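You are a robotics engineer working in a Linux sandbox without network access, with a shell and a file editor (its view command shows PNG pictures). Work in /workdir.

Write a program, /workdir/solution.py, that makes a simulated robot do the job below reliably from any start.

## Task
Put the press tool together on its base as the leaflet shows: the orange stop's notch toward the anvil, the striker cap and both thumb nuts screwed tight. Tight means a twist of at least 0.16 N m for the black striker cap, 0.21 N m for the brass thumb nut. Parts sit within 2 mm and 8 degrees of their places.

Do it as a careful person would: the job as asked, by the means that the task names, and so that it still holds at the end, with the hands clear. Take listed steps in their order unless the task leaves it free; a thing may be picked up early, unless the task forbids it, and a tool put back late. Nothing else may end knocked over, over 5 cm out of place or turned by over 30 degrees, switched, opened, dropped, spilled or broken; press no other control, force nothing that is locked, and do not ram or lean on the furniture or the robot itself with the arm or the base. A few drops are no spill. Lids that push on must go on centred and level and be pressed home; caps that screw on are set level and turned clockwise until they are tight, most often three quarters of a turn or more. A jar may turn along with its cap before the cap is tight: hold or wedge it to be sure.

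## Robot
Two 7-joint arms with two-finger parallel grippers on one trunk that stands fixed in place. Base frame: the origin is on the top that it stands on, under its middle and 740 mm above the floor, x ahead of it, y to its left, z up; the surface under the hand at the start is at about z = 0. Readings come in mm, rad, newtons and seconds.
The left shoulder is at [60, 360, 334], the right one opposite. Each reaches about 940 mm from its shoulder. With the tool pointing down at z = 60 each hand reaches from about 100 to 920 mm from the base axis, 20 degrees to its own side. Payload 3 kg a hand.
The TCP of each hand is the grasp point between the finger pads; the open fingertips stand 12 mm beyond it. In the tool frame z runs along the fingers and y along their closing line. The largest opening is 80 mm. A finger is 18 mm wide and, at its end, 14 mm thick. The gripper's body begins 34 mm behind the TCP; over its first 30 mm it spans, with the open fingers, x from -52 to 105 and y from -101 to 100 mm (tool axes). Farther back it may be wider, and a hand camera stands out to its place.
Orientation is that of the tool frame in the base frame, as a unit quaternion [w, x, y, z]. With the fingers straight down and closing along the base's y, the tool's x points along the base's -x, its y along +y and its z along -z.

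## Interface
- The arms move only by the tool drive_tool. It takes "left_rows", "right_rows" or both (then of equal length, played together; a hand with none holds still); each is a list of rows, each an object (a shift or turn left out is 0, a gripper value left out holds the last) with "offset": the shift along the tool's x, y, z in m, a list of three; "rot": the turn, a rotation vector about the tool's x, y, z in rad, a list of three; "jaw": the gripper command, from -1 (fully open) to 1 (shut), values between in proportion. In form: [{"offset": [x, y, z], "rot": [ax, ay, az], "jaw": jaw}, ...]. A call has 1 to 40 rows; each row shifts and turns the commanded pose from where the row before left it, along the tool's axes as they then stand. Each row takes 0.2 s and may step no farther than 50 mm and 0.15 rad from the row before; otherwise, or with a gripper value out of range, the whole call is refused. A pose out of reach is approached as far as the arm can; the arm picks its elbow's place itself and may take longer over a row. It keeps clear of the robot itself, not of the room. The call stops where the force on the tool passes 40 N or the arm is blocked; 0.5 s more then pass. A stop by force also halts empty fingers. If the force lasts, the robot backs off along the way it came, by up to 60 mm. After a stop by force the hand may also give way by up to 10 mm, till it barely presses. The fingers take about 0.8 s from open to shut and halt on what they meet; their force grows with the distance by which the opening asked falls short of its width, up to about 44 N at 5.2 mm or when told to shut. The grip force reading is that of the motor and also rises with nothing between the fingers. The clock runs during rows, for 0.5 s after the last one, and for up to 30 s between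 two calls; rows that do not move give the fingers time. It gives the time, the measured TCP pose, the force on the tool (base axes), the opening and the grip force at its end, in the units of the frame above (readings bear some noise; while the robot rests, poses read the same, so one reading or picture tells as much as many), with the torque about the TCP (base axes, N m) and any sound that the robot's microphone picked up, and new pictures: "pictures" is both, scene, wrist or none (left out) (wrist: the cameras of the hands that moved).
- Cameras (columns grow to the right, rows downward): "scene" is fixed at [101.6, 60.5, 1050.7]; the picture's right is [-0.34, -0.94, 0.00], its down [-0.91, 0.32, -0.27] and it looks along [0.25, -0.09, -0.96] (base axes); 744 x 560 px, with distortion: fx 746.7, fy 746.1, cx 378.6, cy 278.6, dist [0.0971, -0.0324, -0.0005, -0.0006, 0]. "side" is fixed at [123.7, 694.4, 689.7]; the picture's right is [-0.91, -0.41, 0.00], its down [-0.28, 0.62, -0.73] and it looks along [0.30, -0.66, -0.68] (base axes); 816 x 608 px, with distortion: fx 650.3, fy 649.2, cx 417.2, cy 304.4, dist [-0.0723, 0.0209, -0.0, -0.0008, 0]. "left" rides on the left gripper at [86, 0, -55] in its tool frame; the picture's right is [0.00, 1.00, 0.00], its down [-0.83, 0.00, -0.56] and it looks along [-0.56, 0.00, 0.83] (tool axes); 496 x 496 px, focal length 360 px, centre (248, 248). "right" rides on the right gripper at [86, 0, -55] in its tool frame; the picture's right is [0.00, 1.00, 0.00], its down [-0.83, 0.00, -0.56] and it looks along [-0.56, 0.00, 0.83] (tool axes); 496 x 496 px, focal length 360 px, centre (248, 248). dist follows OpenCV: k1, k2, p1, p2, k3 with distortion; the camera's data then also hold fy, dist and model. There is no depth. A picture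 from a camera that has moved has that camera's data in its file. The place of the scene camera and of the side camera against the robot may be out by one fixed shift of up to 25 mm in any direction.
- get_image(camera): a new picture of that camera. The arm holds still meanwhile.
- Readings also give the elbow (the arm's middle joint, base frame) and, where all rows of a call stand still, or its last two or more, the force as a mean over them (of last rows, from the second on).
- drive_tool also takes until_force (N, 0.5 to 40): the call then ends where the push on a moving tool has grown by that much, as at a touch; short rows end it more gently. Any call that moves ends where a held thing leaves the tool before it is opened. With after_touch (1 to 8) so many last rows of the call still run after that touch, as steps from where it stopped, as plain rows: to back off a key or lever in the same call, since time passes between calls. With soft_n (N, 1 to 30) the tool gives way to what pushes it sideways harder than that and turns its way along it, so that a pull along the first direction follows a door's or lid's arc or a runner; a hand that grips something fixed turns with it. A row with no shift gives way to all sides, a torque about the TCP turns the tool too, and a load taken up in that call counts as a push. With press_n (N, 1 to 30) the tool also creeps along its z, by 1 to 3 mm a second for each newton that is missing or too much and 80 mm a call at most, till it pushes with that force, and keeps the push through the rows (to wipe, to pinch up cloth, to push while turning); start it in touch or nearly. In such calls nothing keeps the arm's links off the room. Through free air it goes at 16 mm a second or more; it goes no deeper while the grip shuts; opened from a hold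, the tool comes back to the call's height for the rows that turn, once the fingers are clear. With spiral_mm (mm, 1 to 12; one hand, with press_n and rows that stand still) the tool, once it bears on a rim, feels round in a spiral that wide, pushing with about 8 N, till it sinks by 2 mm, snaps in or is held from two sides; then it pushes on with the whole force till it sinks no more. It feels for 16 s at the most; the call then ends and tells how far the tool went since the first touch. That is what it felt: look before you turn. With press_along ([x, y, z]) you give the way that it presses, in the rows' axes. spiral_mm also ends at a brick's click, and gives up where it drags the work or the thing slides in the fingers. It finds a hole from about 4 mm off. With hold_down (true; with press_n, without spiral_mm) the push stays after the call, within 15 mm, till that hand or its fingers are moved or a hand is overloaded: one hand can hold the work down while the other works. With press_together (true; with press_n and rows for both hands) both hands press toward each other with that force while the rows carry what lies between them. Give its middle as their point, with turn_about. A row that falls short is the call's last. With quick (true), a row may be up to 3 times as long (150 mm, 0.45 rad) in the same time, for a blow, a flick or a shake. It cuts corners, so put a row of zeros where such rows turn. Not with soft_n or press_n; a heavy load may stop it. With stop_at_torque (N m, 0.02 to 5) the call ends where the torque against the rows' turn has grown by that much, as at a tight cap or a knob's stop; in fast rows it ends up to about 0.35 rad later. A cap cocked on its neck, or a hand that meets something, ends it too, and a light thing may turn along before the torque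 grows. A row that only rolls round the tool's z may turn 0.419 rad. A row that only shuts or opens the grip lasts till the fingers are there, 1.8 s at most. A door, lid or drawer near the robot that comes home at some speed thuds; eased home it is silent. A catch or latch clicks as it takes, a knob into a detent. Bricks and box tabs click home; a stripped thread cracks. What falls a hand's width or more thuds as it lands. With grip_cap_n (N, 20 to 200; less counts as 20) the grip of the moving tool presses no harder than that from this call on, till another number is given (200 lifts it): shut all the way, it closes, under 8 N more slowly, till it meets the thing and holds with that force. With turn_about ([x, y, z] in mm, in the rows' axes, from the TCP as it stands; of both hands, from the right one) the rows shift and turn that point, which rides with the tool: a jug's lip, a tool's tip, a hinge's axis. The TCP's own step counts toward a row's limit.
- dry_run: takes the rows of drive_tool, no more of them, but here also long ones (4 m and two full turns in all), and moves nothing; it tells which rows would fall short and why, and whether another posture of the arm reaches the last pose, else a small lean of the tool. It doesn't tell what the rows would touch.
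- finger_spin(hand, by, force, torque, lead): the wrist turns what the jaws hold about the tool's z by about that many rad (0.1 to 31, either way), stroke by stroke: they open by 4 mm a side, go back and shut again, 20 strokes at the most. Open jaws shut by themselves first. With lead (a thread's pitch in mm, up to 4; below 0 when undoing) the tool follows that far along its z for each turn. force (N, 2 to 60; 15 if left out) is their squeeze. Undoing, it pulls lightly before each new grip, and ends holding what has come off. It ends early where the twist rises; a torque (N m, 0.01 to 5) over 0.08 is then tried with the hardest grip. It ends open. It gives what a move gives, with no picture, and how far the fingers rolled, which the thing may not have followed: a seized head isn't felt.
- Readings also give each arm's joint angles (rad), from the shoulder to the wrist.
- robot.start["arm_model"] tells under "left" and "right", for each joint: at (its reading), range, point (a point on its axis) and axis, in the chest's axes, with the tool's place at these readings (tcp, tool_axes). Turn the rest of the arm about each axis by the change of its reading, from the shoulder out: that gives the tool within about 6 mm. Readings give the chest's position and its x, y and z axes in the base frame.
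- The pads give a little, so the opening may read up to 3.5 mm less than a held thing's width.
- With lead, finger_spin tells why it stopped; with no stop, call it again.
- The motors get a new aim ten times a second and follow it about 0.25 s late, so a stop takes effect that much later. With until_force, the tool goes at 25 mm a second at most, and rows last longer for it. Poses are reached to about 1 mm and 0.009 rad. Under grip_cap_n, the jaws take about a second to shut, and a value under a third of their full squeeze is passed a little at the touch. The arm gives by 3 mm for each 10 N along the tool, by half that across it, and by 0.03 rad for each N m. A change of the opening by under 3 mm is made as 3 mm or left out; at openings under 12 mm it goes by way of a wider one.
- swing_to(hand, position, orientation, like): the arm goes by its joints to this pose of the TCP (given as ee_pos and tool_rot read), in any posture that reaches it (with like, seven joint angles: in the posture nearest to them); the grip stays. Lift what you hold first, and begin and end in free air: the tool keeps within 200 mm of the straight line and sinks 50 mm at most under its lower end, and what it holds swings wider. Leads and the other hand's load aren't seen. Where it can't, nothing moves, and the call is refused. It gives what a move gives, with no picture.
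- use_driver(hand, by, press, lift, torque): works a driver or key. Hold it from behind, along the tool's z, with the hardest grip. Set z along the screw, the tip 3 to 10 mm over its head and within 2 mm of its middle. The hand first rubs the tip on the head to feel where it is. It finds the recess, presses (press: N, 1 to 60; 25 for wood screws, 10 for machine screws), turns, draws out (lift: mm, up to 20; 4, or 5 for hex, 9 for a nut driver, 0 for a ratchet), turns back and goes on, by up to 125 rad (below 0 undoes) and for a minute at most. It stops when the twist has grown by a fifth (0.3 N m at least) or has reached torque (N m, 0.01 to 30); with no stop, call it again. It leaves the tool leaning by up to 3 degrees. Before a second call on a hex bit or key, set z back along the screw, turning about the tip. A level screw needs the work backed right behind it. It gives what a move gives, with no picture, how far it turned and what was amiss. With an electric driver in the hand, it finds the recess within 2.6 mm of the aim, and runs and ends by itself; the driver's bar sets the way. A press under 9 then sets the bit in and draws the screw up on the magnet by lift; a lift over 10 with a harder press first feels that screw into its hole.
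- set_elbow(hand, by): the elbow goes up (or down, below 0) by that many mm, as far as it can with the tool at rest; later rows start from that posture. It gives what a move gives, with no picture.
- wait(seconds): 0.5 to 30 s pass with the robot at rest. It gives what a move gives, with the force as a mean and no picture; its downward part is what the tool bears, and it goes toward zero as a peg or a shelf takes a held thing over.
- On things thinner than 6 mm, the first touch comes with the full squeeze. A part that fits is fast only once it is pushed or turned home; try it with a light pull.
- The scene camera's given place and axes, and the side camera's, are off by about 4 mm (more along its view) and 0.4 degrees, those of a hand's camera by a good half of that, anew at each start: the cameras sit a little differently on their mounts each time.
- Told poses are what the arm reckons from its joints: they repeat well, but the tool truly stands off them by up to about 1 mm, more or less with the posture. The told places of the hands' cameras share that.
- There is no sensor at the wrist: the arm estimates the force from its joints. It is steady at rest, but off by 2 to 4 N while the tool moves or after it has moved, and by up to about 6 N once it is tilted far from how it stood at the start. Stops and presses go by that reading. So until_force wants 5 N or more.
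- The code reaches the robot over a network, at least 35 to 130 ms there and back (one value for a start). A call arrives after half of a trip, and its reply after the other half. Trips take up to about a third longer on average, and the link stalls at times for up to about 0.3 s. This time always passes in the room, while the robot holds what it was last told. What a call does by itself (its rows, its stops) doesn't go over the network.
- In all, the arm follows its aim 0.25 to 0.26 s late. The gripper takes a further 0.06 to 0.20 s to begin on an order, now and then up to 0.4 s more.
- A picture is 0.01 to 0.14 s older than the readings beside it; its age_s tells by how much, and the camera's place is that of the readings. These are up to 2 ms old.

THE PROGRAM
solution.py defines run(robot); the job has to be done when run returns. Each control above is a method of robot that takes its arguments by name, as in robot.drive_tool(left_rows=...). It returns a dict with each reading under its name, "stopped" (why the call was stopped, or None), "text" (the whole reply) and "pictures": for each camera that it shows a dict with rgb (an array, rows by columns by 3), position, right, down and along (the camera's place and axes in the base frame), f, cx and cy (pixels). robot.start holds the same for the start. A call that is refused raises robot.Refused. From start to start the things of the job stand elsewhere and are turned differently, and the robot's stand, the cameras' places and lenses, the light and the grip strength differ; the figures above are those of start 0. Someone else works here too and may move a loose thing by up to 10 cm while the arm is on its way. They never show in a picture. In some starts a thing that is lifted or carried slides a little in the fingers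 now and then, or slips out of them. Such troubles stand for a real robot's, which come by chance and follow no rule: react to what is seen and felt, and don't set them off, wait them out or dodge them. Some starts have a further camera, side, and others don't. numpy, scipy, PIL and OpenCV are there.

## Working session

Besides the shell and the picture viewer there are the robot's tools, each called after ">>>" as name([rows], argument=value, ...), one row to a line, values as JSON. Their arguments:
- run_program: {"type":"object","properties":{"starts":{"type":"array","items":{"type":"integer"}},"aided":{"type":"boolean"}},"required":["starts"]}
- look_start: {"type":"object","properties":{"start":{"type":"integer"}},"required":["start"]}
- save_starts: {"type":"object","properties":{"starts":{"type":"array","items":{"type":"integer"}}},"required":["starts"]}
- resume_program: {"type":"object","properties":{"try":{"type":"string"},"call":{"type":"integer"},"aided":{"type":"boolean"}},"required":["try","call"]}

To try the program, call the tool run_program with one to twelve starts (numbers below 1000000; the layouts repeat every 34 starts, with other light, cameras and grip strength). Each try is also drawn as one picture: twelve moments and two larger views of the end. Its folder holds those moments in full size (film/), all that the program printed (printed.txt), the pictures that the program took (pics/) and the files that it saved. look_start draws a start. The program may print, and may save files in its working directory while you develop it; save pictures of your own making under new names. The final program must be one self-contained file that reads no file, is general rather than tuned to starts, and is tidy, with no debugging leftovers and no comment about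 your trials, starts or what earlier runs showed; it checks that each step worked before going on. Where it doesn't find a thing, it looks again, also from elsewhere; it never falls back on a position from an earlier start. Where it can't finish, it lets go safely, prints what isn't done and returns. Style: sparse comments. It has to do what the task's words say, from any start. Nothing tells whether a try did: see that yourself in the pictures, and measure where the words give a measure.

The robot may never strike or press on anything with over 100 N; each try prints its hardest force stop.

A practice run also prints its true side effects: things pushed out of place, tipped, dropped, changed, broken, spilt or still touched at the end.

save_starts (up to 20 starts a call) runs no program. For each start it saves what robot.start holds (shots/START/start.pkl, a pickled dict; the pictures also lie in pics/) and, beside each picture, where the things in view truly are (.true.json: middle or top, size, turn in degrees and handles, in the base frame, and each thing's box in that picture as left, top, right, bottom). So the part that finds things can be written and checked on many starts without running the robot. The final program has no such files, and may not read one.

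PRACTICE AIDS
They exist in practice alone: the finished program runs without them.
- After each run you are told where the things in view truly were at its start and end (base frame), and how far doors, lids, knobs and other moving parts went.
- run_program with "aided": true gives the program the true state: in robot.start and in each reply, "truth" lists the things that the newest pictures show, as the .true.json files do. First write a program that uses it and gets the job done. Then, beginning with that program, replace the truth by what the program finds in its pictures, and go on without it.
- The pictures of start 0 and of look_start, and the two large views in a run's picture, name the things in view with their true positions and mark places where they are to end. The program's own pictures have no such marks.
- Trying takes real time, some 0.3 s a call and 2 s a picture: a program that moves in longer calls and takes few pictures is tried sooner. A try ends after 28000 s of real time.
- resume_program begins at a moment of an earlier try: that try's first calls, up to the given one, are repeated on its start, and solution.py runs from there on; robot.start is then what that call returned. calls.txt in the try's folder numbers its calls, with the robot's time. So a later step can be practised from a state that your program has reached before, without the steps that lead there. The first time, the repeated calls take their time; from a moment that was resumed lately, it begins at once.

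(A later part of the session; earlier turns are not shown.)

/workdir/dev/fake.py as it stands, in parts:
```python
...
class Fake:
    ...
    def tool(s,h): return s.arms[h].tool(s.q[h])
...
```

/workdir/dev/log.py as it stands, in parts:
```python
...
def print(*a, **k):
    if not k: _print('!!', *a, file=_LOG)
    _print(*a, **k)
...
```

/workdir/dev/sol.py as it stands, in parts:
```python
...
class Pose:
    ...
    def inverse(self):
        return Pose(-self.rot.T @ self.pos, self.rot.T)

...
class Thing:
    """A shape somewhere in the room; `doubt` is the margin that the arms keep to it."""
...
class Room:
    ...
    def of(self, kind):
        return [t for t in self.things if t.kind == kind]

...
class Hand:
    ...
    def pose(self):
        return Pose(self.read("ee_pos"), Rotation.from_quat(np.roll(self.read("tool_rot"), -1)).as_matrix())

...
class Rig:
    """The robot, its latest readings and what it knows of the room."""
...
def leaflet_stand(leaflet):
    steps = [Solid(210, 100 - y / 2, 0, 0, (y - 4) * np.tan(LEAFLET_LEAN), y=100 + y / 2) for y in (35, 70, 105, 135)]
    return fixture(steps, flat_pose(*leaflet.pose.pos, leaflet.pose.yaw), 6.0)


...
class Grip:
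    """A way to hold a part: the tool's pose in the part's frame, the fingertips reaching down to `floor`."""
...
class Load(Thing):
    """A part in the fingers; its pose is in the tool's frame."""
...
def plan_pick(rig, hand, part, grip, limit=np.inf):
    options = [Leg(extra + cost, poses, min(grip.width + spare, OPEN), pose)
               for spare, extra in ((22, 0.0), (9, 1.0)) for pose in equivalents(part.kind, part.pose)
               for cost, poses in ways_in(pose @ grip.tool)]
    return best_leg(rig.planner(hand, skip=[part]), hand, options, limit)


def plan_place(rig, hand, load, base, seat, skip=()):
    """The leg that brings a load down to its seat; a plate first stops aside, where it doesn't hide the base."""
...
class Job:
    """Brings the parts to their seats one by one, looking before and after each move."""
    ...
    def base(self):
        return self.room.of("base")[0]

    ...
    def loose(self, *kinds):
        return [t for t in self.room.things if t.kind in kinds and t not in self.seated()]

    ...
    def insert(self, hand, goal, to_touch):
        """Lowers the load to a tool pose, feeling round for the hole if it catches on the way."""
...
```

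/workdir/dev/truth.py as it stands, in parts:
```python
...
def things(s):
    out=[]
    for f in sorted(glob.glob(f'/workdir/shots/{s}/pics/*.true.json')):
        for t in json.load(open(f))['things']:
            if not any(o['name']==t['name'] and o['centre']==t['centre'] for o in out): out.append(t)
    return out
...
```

View /workdir/view/a.png

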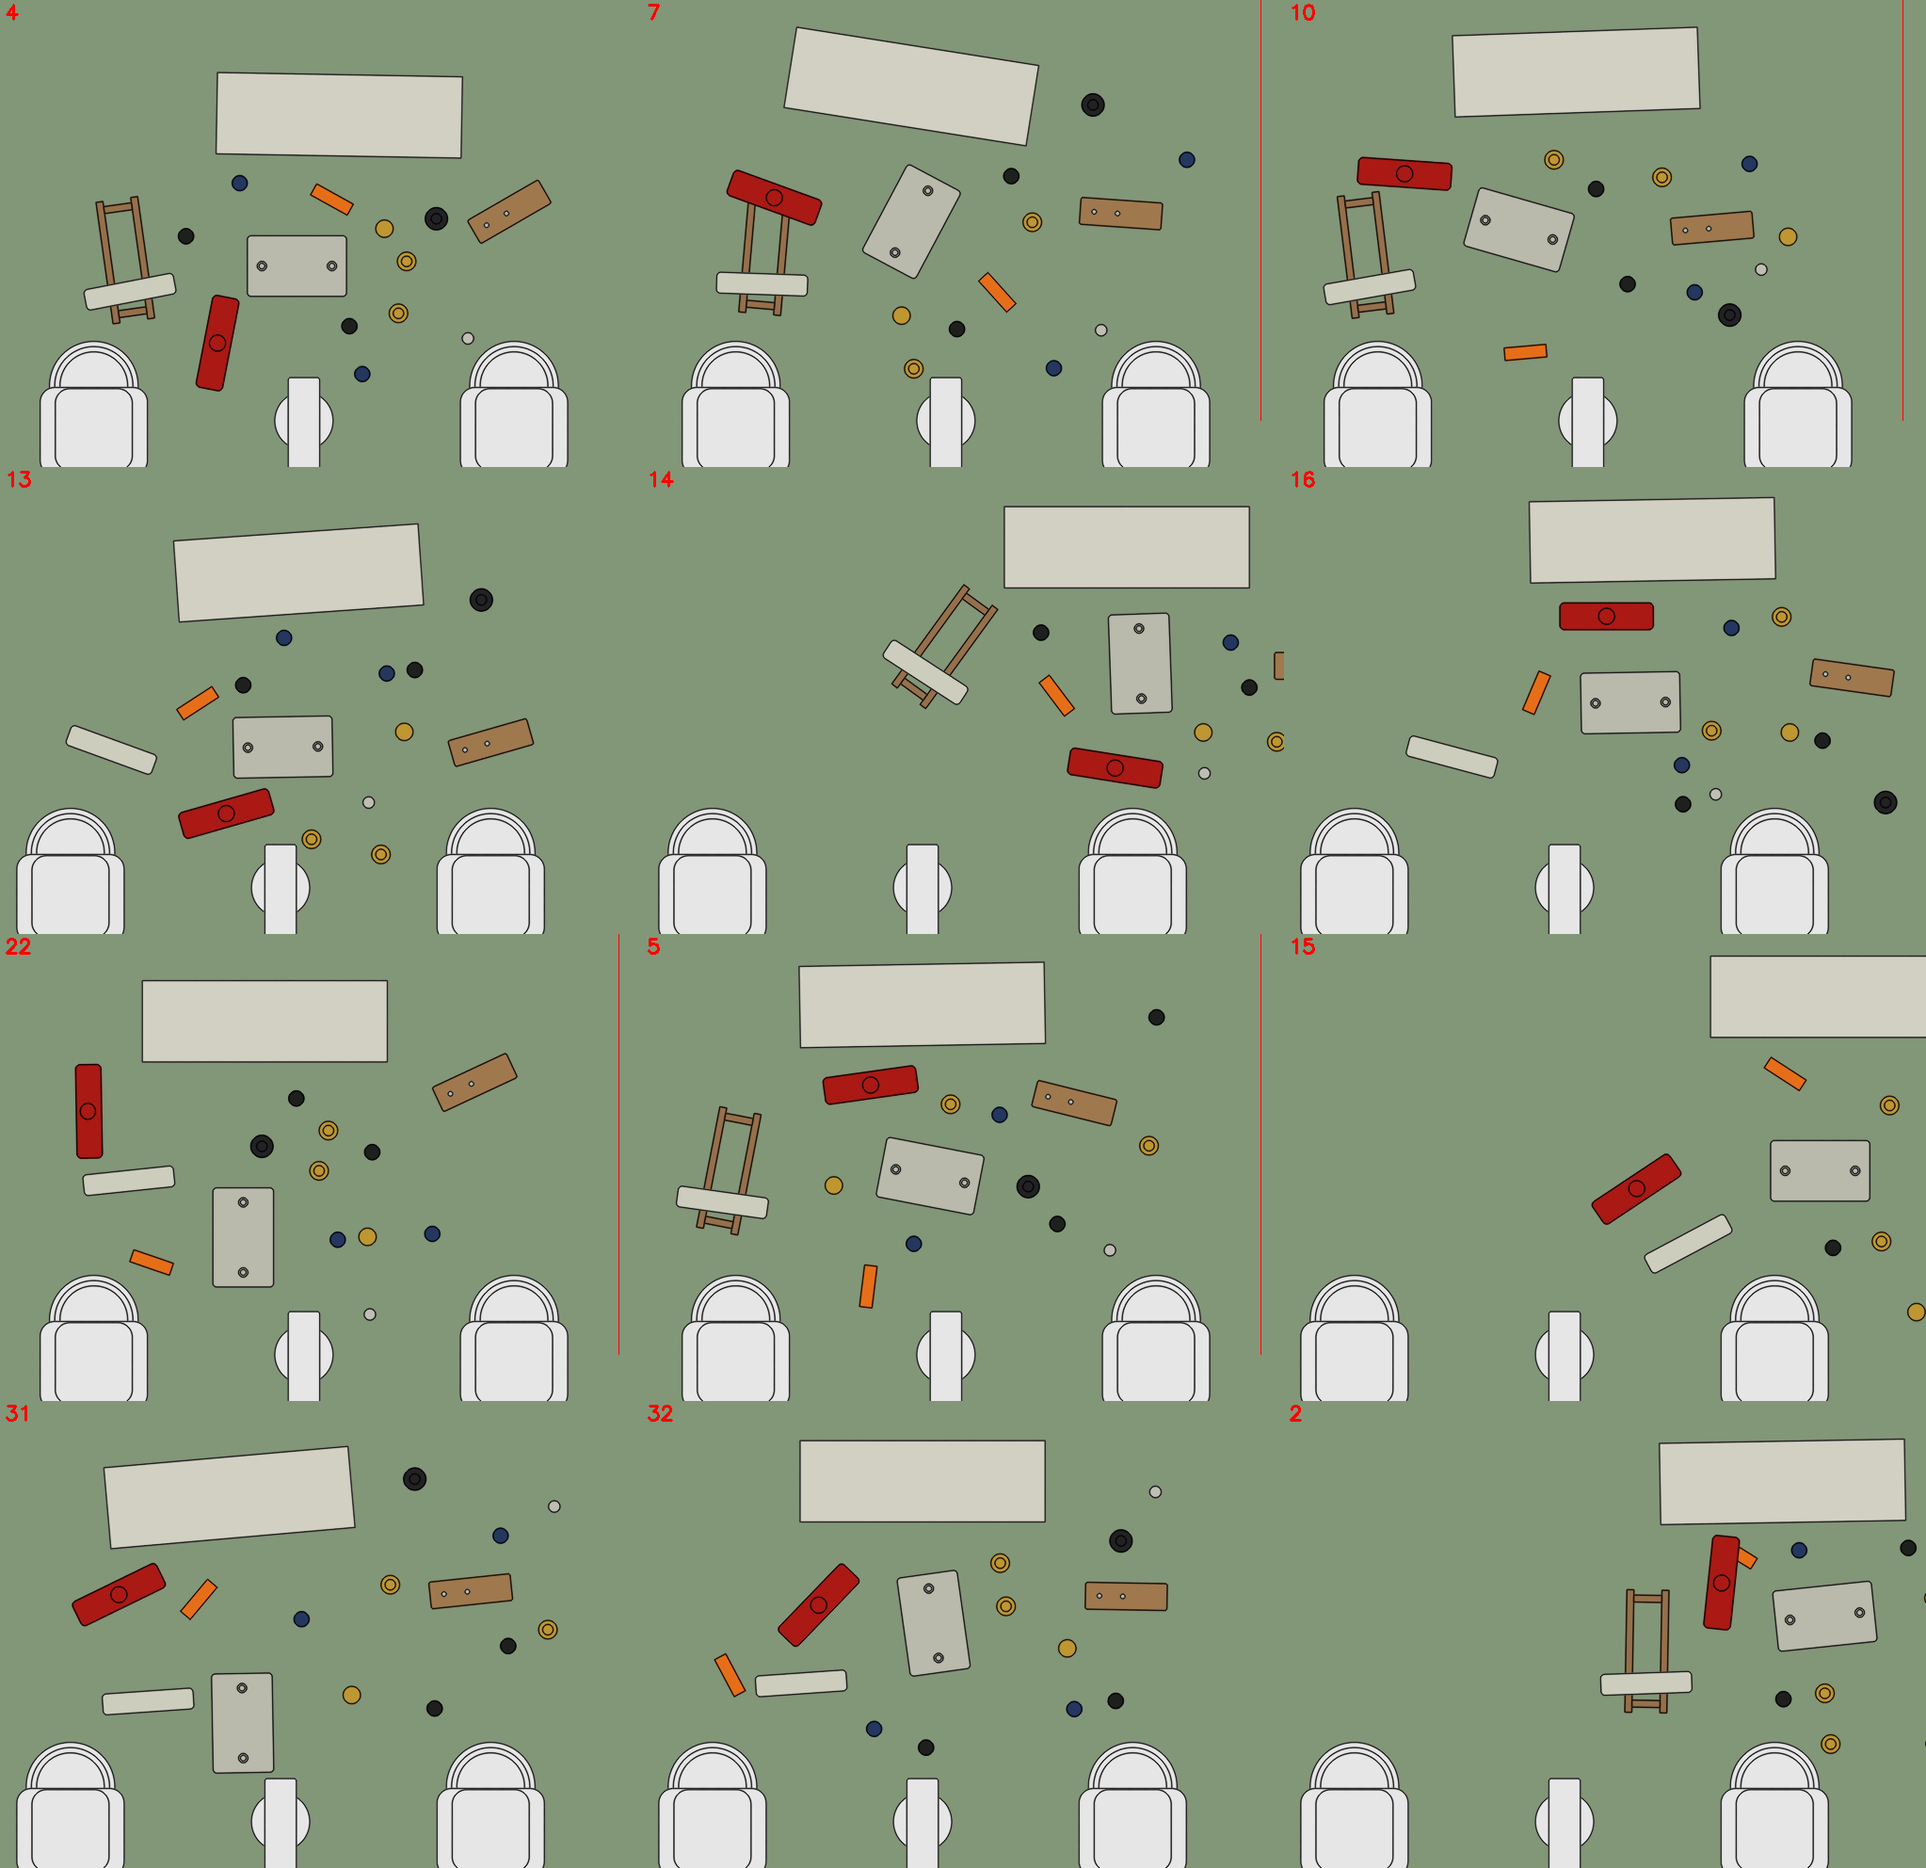

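```bash
cd /workdir; cat > dev/feas.py <<'E'
import sys; sys.path.insert(0,'/workdir/dev')
from fake import *
def setup(n,kind):
    Fake.get_image=lambda s,camera:{'pictures':{camera:None}}
    f=Fake(n); job=Job(Rig(f)); room=job.room; room.right_wall=f.wall+0.; room.back_wall=690. if n in(4,13,27,28) else 740.
    room.things=[Thing(t.kind,t.pose,2.5) for t in f.W]
    for l in room.of('leaflet'): l.doubt=12.; room.things.append(leaflet_stand(l))
    for s in job.seats:
        if s.kind==kind: break
        t=job.loose(s.kind)[0]; t.pose=job.base.pose@s.pose; t.doubt=1; s.part=t
    return job,s
def table(n,kind,grips):
    job,seat=setup(n,kind); part=job.loose(kind)[0]; out=[]
    for name,g in grips.items():
        for h in job.rig.hands:
            leg=plan_pick(job.rig,h,part,g)
            if leg:
                pl=plan_place(job.rig,h,Load(kind,g.tool.inverse(),g),job.base,seat,[part])
                out.append((leg.cost,f"{name}{h.name[0]}:{leg.cost:.1f}/{pl.cost if pl else -1:.1f}"))
    print(n,kind,part.pose.pos.round(),' '.join(o[1] for o in sorted(out)[:9]),flush=True)
E
cat > /tmp/q.py <<'E'
import sys; sys.path.insert(0,'/workdir/dev')
from feas import *
G={(l,a):Grip(36,1,l,0,a) for l in (0,.35,-.3,.6,.85) for a in (0,25,-25,46,-46,66,-66)}
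for n in (4,7,10,13,5,0,17,31,15,2,16,32): table(n,'stripper',G)
G={(l,y):Grip(27.6,15,l,y*np.pi/6) for l in (0,.35,-.3) for y in range(6)}
for n in (14,16,5,10,13,4,2): table(n,'plate',G)
G={(l,y,a):Grip(22 if y%2==0 else 72,2,l,y*np.pi/2,a) for l in (0,.35,-.3,.6,.85) for y in range(4) for a in ((24,-24) if y%2==0 else (0,))}
for n in (22,32,28,18,19): table(n,'stop',G)
E
OMP_NUM_THREADS=1 python3 /tmp/q.py
```

```text
4 stripper [221. 298.  14.] (0, -66)r:0.8/4.4 (0, 66)r:1.3/4.1 (-0.3, -66)r:1.3/4.6 (0.35, 66)r:1.5/4.1 (0.6, 66)r:1.7/1.4 (-0.3, -46)r:1.8/4.7 (0.6, 46)r:1.9/4.5 (0.6, 66)l:2.0/1.3 (0.85, 0)l:2.2/-1.0
7 stripper [234. 315.  14.] (-0.3, -66)r:1.2/4.3 (0.85, 66)l:1.8/3.2 (0.35, 66)r:1.9/4.2 (0.6, 66)r:2.0/1.5 (0.6, 46)r:2.0/4.6 (0.6, 66)l:2.8/1.2 (0.85, 46)l:2.8/5.4 (0.85, 66)r:2.9/-1.0 (0, -66)l:3.3/4.3
10 stripper [229. 374.  14.] (0.85, 66)l:1.9/1.0 (0.85, 66)r:2.4/1.3 (0.85, 46)l:3.0/4.7 (0.6, 66)l:4.4/1.4 (0.35, 66)l:4.5/4.2
13 stripper [236. 290.  14.] (0.85, 66)l:1.7/1.5 (0.85, 46)l:2.2/5.0 (0.6, 66)r:2.4/1.4 (-0.3, -66)l:3.3/4.6 (0.85, 66)r:3.5/1.1 (0.35, 66)l:3.8/4.1 (0.6, 66)l:4.2/1.4 (0, -66)l:4.5/4.9 (0, 66)l:4.6/4.2
5 stripper [261. 383.  14.] (0.85, 66)l:0.8/1.0 (-0.3, 66)r:1.3/-1.0 (0.35, -66)r:1.4/4.2 (0.85, 46)l:1.8/4.7 (0.6, 66)l:1.9/1.4 (-0.3, 46)r:1.9/-1.0 (0.85, 0)l:2.2/-1.0 (0, -66)l:2.2/4.4 (0, 66)l:2.5/4.1
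0 stripper [226. 273.  14.] (0, -66)r:0.6/4.2 (-0.3, -66)r:0.7/4.5 (0.85, 66)l:0.8/1.7 (0, 66)r:0.9/4.1 (-0.3, -46)r:1.2/4.4 (0.35, 66)r:1.4/3.9 (0.85, 46)l:1.4/5.3 (0.35, -66)r:1.5/4.2 (0.6, 66)l:1.6/2.0
17 stripper [237. 278.  14.] (0, -66)r:0.7/4.3 (-0.3, -66)r:0.9/4.2 (0, 66)r:1.0/4.1 (-0.3, -46)r:1.0/4.5 (0.85, 66)l:1.1/1.1 (0, -46)r:1.3/4.3 (0.85, 46)l:1.3/4.8 (0.35, 46)r:1.5/4.3 (-0.3, 66)r:1.5/-1.0
31 stripper [206. 227.  14.] (0, 66)r:0.9/4.2 (0, 46)r:0.9/4.2 (0, -25)r:1.2/1.8 (-0.3, 0)r:1.3/1.9 (0, 25)r:1.5/3.4 (-0.3, 25)r:1.6/-1.0 (0.35, 46)r:1.6/4.5 (0.35, 25)r:1.7/4.8 (0, 0)r:1.8/3.0
15 stripper [ 190. -212.   14.] (-0.3, -46)l:1.2/5.2 (-0.3, -25)l:1.3/5.7 (0, -66)l:1.4/7.6 (-0.3, -66)l:1.4/4.7 (0.35, 46)l:1.6/5.3 (0.35, 25)l:1.6/6.0 (0.35, 66)l:1.7/4.9 (0, 66)l:1.7/7.8 (0, -46)l:1.8/8.0
2 stripper [ 237. -140.   14.] (0.35, -66)l:0.6/-1.0 (0, -66)l:0.6/6.9 (-0.3, 66)l:0.6/-1.0 (-0.3, -66)l:0.7/4.5 (0, 66)l:0.9/7.1 (0, 0)l:0.9/-1.0 (0.6, 66)r:0.9/1.5 (0.35, 66)r:0.9/4.6 (0.85, 66)r:1.0/1.0
16 stripper [224. 193.  14.] (0, -66)r:0.6/5.4 (0, -46)r:0.6/5.4 (0, -25)r:0.6/2.4 (-0.3, -66)r:0.6/5.1 (-0.3, -46)r:0.6/5.5 (0.35, -66)r:0.6/4.7 (-0.3, -25)r:0.6/5.6 (-0.3, 0)r:0.6/2.8 (0, 0)r:0.6/2.4
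32 stripper [237. 208.  14.] (0, -66)r:0.6/4.2 (0, -46)r:0.6/4.2 (0, -25)r:0.6/1.7 (0.6, 46)l:0.7/4.4 (0, 0)r:0.7/1.8 (0.6, 66)l:0.7/1.2 (-0.3, 46)r:0.8/-1.0 (-0.3, 0)r:0.8/1.9 (0.35, -66)r:0.8/4.2
14 plate [ 205. -330.    0.] (-0.3, 5)r:3.6/0.6 (-0.3, 4)r:3.9/1.1
16 plate [465. -72.   0.] (0, 3)l:0.3/0.5 (0, 4)l:0.5/0.5 (0, 3)r:0.5/1.2 (0, 2)l:0.5/0.5 (0, 4)r:0.5/1.1 (0, 2)r:0.7/1.2 (-0.3, 2)l:0.7/0.8 (0.35, 4)l:0.9/0.7 (-0.3, 4)r:0.9/1.1
5 plate [462. 129.   0.] (0, 2)l:0.3/0.5 (0, 3)l:0.4/0.5 (0, 3)r:0.4/0.6 (0, 2)r:0.4/0.6 (0, 4)r:0.5/0.5 (0, 4)l:0.6/0.5 (-0.3, 2)l:0.6/0.7 (-0.3, 4)r:0.6/0.8 (0.35, 2)l:0.6/0.5
10 plate [423. 314.   0.] (0.35, 3)l:0.2/0.6 (0.35, 2)l:0.4/0.5 (0.35, 4)l:0.5/1.1 (-0.3, 3)l:0.5/0.9 (0.35, 1)l:0.6/0.6 (0, 1)r:0.6/0.5 (0, 0)r:0.6/0.4 (0, 3)l:0.6/1.0 (0, 2)l:0.6/1.0
13 plate [127.  93.   0.] (0, 3)r:0.8/0.7 (-0.3, 3)r:0.8/0.9 (0.35, 3)r:0.9/0.8 (0, 4)r:0.9/0.7 (0.35, 2)r:1.4/1.0 (0, 5)r:1.5/0.5 (-0.3, 4)r:1.5/0.9 (0.35, 2)l:2.3/0.6 (-0.3, 4)l:2.4/1.1
4 plate [133. 148.   0.] (-0.3, 4)r:0.7/0.8 (0.35, 0)r:0.8/0.6 (-0.3, 0)r:0.8/1.0 (0.35, 1)r:0.9/0.7 (-0.3, 5)r:0.9/0.7 (0.35, 5)r:1.0/0.4 (-0.3, 3)r:1.0/0.9 (-0.3, 1)r:1.0/1.0 (0.35, 3)r:1.1/0.7
2 plate [ 411. -269.    8.] (0.35, 0)l:0.5/3.6 (0.35, 1)l:0.5/4.5 (0, 4)l:0.5/-1.0 (0, 1)l:0.5/-1.0 (-0.3, 3)l:0.5/-1.0 (-0.3, 4)l:0.5/-1.0 (0, 3)l:0.6/-1.0 (0.35, 1)r:0.6/1.0 (0, 0)l:0.6/-1.0
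22 stop [158. 261.   0.] 
32 stop [251. 330.   0.] (0, 0, -24)r:0.9/-1.0 (0, 2, -24)r:0.9/-1.0 (0.85, 2, -24)l:1.0/-1.0 (-0.3, 0, -24)r:1.1/-1.0 (0.35, 2, -24)r:1.3/-1.0 (0.6, 2, -24)l:1.4/-1.0 (0.35, 1, 0)r:1.4/2.5 (0.6, 1, 0)r:1.5/2.3 (-0.3, 3, 0)r:2.1/3.1
28 stop [145. 216.   0.] (-0.3, 0, -24)r:0.7/-1.0 (0.85, 2, -24)l:1.3/-1.0 (0.6, 2, -24)l:1.8/-1.0 (0.85, 2, 24)l:1.9/-1.0 (0.6, 2, -24)r:1.9/-1.0 (0.85, 2, -24)r:2.6/-1.0 (0, 0, -24)l:3.4/-1.0 (0.85, 2, 24)r:3.5/-1.0 (-0.3, 0, 24)l:3.7/3.4
18 stop [109. 177.   0.] (0.6, 3, 0)r:1.1/-1.0 (-0.3, 1, 0)r:1.4/-1.0 (0.85, 3, 0)l:1.5/-1.0 (0.35, 3, 0)r:1.7/-1.0 (0.85, 3, 0)r:2.0/-1.0 (0.35, 2, -24)r:2.0/-1.0 (0.6, 3, 0)l:2.1/-1.0 (0, 2, -24)l:3.3/-1.0 (0, 0, -24)l:3.3/-1.0
19 stop [  80. -214.    0.] (-0.3, 1, 0)r:4.8/-1.0
```

```bash
cd /workdir; ls; ls src dev; wc -l src/*; cat src/00_head.py src/10_shapes.py
```

```text
dev
pics
runs
shots
solution.py
src
start0
view
dev:
__pycache__
base0.py
blind.py
build.py
dry.py
exp1.py
exp2.py
exp3.py
exp4.py
fake.py
feas.py
log.py
m.py
map.py
mont.py
rect.py
sheet.py
sol.py
top.py
truth.py
tw.py

src:
00_head.py
10_shapes.py
20_arm.py
25_plan.py
30_picture.py
40_hand.py
45_rig.py
50_find.py
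60_carry.py
70_job.py
  111 src/00_head.py
  173 src/10_shapes.py
  100 src/20_arm.py
  236 src/25_plan.py
  183 src/30_picture.py
  153 src/40_hand.py
  108 src/45_rig.py
  281 src/50_find.py
  136 src/60_carry.py
  411 src/70_job.py
 1892 total
"""Puts the press tool together on its base, in the leaflet's order.

Lengths are in mm and angles in rad, in the robot's base frame unless a name says otherwise.
"""
import collections
import copy
import functools
import heapq
import itertools

import cv2
import numpy as np
from scipy import fft
from scipy.spatial.transform import Rotation

UP = np.array([0.0, 0.0, 1.0])
TOOL_DOWN = np.diag([-1.0, 1.0, -1.0])


class Trouble(Exception):
    """A step that did not work out."""


class Hopeless(Exception):
    """A step that is not worth another try."""


def vec(*values):
    return np.array(values, float)


def unit(v):
    return v / np.maximum(np.linalg.norm(v, axis=-1, keepdims=True), 1e-9)


def wrap(angle, period=2 * np.pi):
    return (angle + period / 2) % period - period / 2


def axis_turn(angle, i, j):
    angle = np.asarray(angle, float)
    rot = np.zeros(angle.shape + (3, 3))
    rot[..., 3 - i - j, 3 - i - j] = 1
    rot[..., i, i] = rot[..., j, j] = np.cos(angle)
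    rot[..., j, i] = np.sin(angle)
    rot[..., i, j] = -rot[..., j, i]
    return rot


def rot_x(angle):
    return axis_turn(angle, 1, 2)


def rot_y(angle):
    return axis_turn(angle, 2, 0)


def rot_z(angle):
    return axis_turn(angle, 0, 1)


def from_rotvec(v):
    return Rotation.from_rotvec(v).as_matrix()


def to_rotvec(rot):
    return Rotation.from_matrix(rot).as_rotvec()


def apply(rot, v):
    return (rot @ np.asarray(v, float)[..., None])[..., 0]


class Pose:
    """A place and a turn; `a @ b` chains poses and `a(points)` carries points out of a's frame."""

    def __init__(self, pos=(0, 0, 0), rot=None):
        self.pos = np.array(pos, float)
        self.rot = np.eye(3) if rot is None else np.array(rot, float)

    def __matmul__(self, other):
        return Pose(self(other.pos), self.rot @ other.rot)

    def __call__(self, points):
        return np.asarray(points, float) @ self.rot.T + self.pos

    def inverse(self):
        return Pose(-self.rot.T @ self.pos, self.rot.T)

    def moved(self, shift):
        return Pose(self.pos + shift, self.rot)

    def toward(self, other, share):
        turn = from_rotvec(share * to_rotvec(self.rot.T @ other.rot))
        return Pose(self.pos + share * (other.pos - self.pos), self.rot @ turn)

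    def apart(self, other):
        """Distance and angle to another pose."""
        return np.linalg.norm(other.pos - self.pos), np.linalg.norm(to_rotvec(self.rot.T @ other.rot))

    @property
    def yaw(self):
        return np.arctan2(self.rot[1, 0], self.rot[0, 0])

    @property
    def tilt(self):
        return np.arccos(np.clip(self.rot[2, 2], -1, 1))


def flat_pose(x, y, z=0.0, yaw=0.0):
    return Pose((x, y, z), rot_z(yaw))


# ---------------------------------------------------------------- shapes

class Solid:
    """An upright prism whose outline is a rectangle with round corners, or a circle."""

    def __init__(self, half_x, half_y, corner, z0, z1, x=0.0, y=0.0, bevel=0.5):
        self.centre = vec(x, y, (z0 + z1) / 2)
        self.half = vec(half_x, half_y, (z1 - z0) / 2)
        self.corner, self.bevel, self.z0, self.z1 = corner, bevel, z0, z1
        self.round = corner == half_x == half_y

    def distance(self, points):
        d = np.abs(points - self.centre) - self.half
        dx, dy, dz = d[..., 0] + self.corner, d[..., 1] + self.corner, d[..., 2]
        side = np.hypot(np.maximum(dx, 0), np.maximum(dy, 0)) + np.minimum(np.maximum(dx, dy), 0) - self.corner
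        return np.hypot(np.maximum(side, 0), np.maximum(dz, 0)) + np.minimum(np.maximum(side, dz), 0)

    def hides(self, points, eye, grow):
        """Which points lie in or behind the solid, grown by a margin, as seen from the eye."""
        start, ray = points - self.centre, eye - points + 1e-9
        half = self.half + grow - (0 if self.round else 0.3 * self.corner * vec(1, 1, 0))
        a, b = (-half - start) / ray, (half - start) / ray
        enter = functools.reduce(np.maximum, np.minimum(a, b).T, 0)
        leave = functools.reduce(np.minimum, np.maximum(a, b).T, 1)
        hidden = enter < leave
        if self.round:
            nearest = -(start[:, :2] * ray[:, :2]).sum(1) / (ray[:, :2] ** 2).sum(1)
            at = start + np.clip(nearest, enter, np.maximum(enter, leave))[:, None] * ray
            hidden &= np.hypot(at[:, 0], at[:, 1]) < half[0]
        return hidden

    @functools.lru_cache(maxsize=256)
    def outline(self, step):
        """Points round the outline at z = 0, with their outward normals."""
        core = self.half[:2] - self.corner
        points, normals = [], []
        for k, signs in enumerate(((1, 1), (-1, 1), (-1, -1), (1, -1))):
            count = max(int(self.corner * np.pi / 2 / step + 0.5), 5 if self.round else 1)
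            angle = (k + (np.arange(count) + 0.5) / count) * np.pi / 2
            arc = np.c_[np.cos(angle), np.sin(angle)]
            count = int(2 * core[k % 2] / step)
            out = rot_z((k + 1) * np.pi / 2)[:2, 0]
            run = np.outer((np.arange(count) + 0.5) / max(count, 1) * 2 * core[k % 2], (-out[1], out[0]))
            points += [core * signs + self.corner * arc, core * signs + self.corner * out + run]
            normals += [arc, np.tile(out, (count, 1))]
        points, normals = np.concatenate(points) + self.centre[:2], np.concatenate(normals)
        return np.c_[points, np.zeros(len(points))], np.c_[normals, np.zeros(len(points))]

    def silhouette(self, eye, step):
        """Points and tangents of the outer contour as seen from the eye."""
        ring, out = self.outline(step)
        facing = ((eye - ring) * out).sum(1)
        points, tangents = [], []
        for z, up in ((self.z1, 1), (self.z0, -1)):
            height = (eye[2] - z) * up
            on = facing * height < 0
            normal = unit(abs(height) * out[on] + np.abs(facing[on, None]) * up * UP)
            points.append(ring[on] + z * UP + self.bevel * (normal - out[on] - up * UP))
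            tangents.append(np.cross(UP, out[on]))
        away = np.hypot(*(eye - self.centre)[:2])
        if self.round and away > self.corner:
            bearing = np.arctan2(*(eye - self.centre)[1::-1])
            view = max(away / np.linalg.norm(eye - self.centre), 0.2)
            heights = np.arange(self.z0 + 1.5, self.z1 - 1, step / view)
            for side in (1, -1):
                foot = self.centre * (1, 1, 0) + self.corner * rot_z(bearing + side * np.arccos(self.corner / away))[:, 0]
                points.append(foot + np.outer(heights, UP))
                tangents.append(np.tile(UP, (len(heights), 1)))
        return np.concatenate(points), np.concatenate(tangents)


def drum(radius, z0, z1, x=0.0, y=0.0, bevel=0.5):
    return Solid(radius, radius, radius, z0, z1, x, y, bevel)


def rim(solid, step=2.0):
    ring, out = solid.outline(step)
    return ring + solid.z1 * UP, np.cross(UP, out)


def circle(radius, z, x=0.0, y=0.0):
    return rim(drum(radius, z, z, x, y))


def stroke(*corners, step=2.0):
    points, tangents = [], []
    for a, b in zip(np.array(corners[:-1], float), np.array(corners[1:], float)):
        count = max(int(np.linalg.norm(b - a) / step), 2)
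        points.append(a + np.outer((np.arange(count) + 0.5) / count, b - a))
        tangents.append(np.tile(unit(b - a), (count, 1)))
    return np.concatenate(points), np.concatenate(tangents)


class Shape:
    """Solids, and marks on them such as the rims of holes. The origin is the middle of the foot."""

    def __init__(self, solids, marks=(), step=2.0, cut=None):
        self.solids, self.marks, self.step, self.cut = solids, marks, step, cut
        self.height = max((s.z1 for s in solids), default=0)
        self.radius = max((np.hypot(*s.centre[:2]) + np.hypot(*(s.half[:2] - s.corner)) + s.corner
                           for s in solids), default=0)
        self.round = all(s.round and not s.centre[:2].any() for s in solids)

    def distance(self, points):
        return np.min([s.distance(points) for s in self.solids], axis=0)

    def hides(self, points, eye, grow):
        hidden = np.zeros(len(points), bool)
        for s in self.solids:
            hidden |= s.hides(points, eye, grow)
        return hidden

    def edges(self, eye):
        """Points and tangents of the edges that the eye sees."""
        parts = [s.silhouette(eye, self.step) for s in self.solids] + list(self.marks)
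        points, tangents = (np.concatenate(column) for column in zip(*parts))
        shown = ~self.hides(points, eye, -0.9)
        if self.cut:
            shown &= self.cut.distance(points) > 0
        return points[shown], tangents[shown]


POST_X, POST_TOP, BASE_TOP = 60.0, 122.0, 24.0
DOWEL_X, DOWEL_Y = 24.0, 36.0
BLOCK_HOLES, RACK_TOP = (-46.0, -6.0, 34.0), 14.0

SHAPES = {
    "base": Shape(
        [Solid(85, 52, 6.3, 0, BASE_TOP, bevel=1.2)]
        + [drum(r, z0, z1, s * POST_X) for s in (1, -1) for r, z0, z1 in ((8, BASE_TOP, 101), (4.9, 101, POST_TOP - 0.5))],
        [stroke((-25, -36, BASE_TOP), (25, -36, BASE_TOP), (0, -48, BASE_TOP), (-25, -36, BASE_TOP)),
         rim(Solid(84.6, 51.6, 6, 0, BASE_TOP - 0.4), 4.0), circle(16.5, BASE_TOP)]
        + [circle(5.4, BASE_TOP, s * DOWEL_X, DOWEL_Y) for s in (1, -1)], step=3.0, cut=Solid(90, 60, 0, -1, 10)),
    "anvil": Shape([drum(14.9, 0, 22, bevel=0.8)], [circle(10, 22)]),
    "dowel": Shape([drum(3.95, 0, 34, bevel=1.0)], [circle(3.6, 34)], step=1.2),
    "stop": Shape([Solid(35.9, 10.8, 0.5, 0, 12, bevel=0.2)],
                  [stroke((-11.5, -10.3, 12), (0, -1.5, 12), (11.5, -10.3, 12))]
                  + [circle(5.1, 12, s * DOWEL_X, 2) for s in (1, -1)], cut=Solid(12, 0.7, 0, -1, 13, y=-11.1)),
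    "collar": Shape([drum(12.9, 0, 26, bevel=0.8)], [circle(9.1, 26)]),
    "stripper": Shape([Solid(78, 18, 7, 0, 8)], [circle(7.6, 8)] + [circle(9.5, 8, s * POST_X) for s in (1, -1)], step=3.0),
    "spring": Shape([drum(12.8, 0.6, 32, bevel=0.1)], [circle(8.6, 32)]),
    "plate": Shape([Solid(80, 22.9, 7.6, 0, 14), drum(13.8, 14, 20, bevel=1.2)],
                   [circle(11.3, 20)] + [circle(9.4, 14, s * POST_X) for s in (1, -1)], step=3.0),
    "punch": Shape([drum(5.9, 0, 52.5), drum(9.9, 52.5, 67)], [circle(9.6, 67)], step=1.5),
    "cap": Shape([drum(18.9, 0, 20, bevel=1.3), drum(9, 20, 32, bevel=1.0)]),
    "nut": Shape([drum(15.9, 5, 16), drum(9, 0, 5)], [circle(5.5, 16)]),
    "block": Shape([Solid(70, 23, 3.3, 0, 20)], [circle(6, 20, x) for x in BLOCK_HOLES], step=3.0),
    "rack": Shape([Solid(6, 105, 0.5, 0, 14, x=s * 30) for s in (1, -1)]
                  + [Solid(24, 6, 0.5, 0, 8, y=s * 90) for s in (1, -1)], step=4.0),
    "leaflet": Shape([Solid(210, 148.5, 0.5, -4, 0, y=148.5)], step=8.0),
}
LEAFLET_LEAN = np.radians(62)


class Thing:
    """A shape somewhere in the room; `doubt` is the margin that the arms keep to it."""

    def __init__(self, kind, pose, doubt=2.0, shape=None):
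        self.kind, self.pose, self.doubt = kind, pose, doubt
        self.shape = shape or SHAPES[kind]

    @property
    def middle(self):
        return self.pose(self.shape.height / 2 * UP)

    def distance(self, points):
        return self.shape.distance(self.pose.inverse()(points)) - self.doubt

    def hides(self, points, eye, grow=1.0):
        inverse = self.pose.inverse()
        return self.shape.hides(inverse(points), inverse(eye), grow)
```

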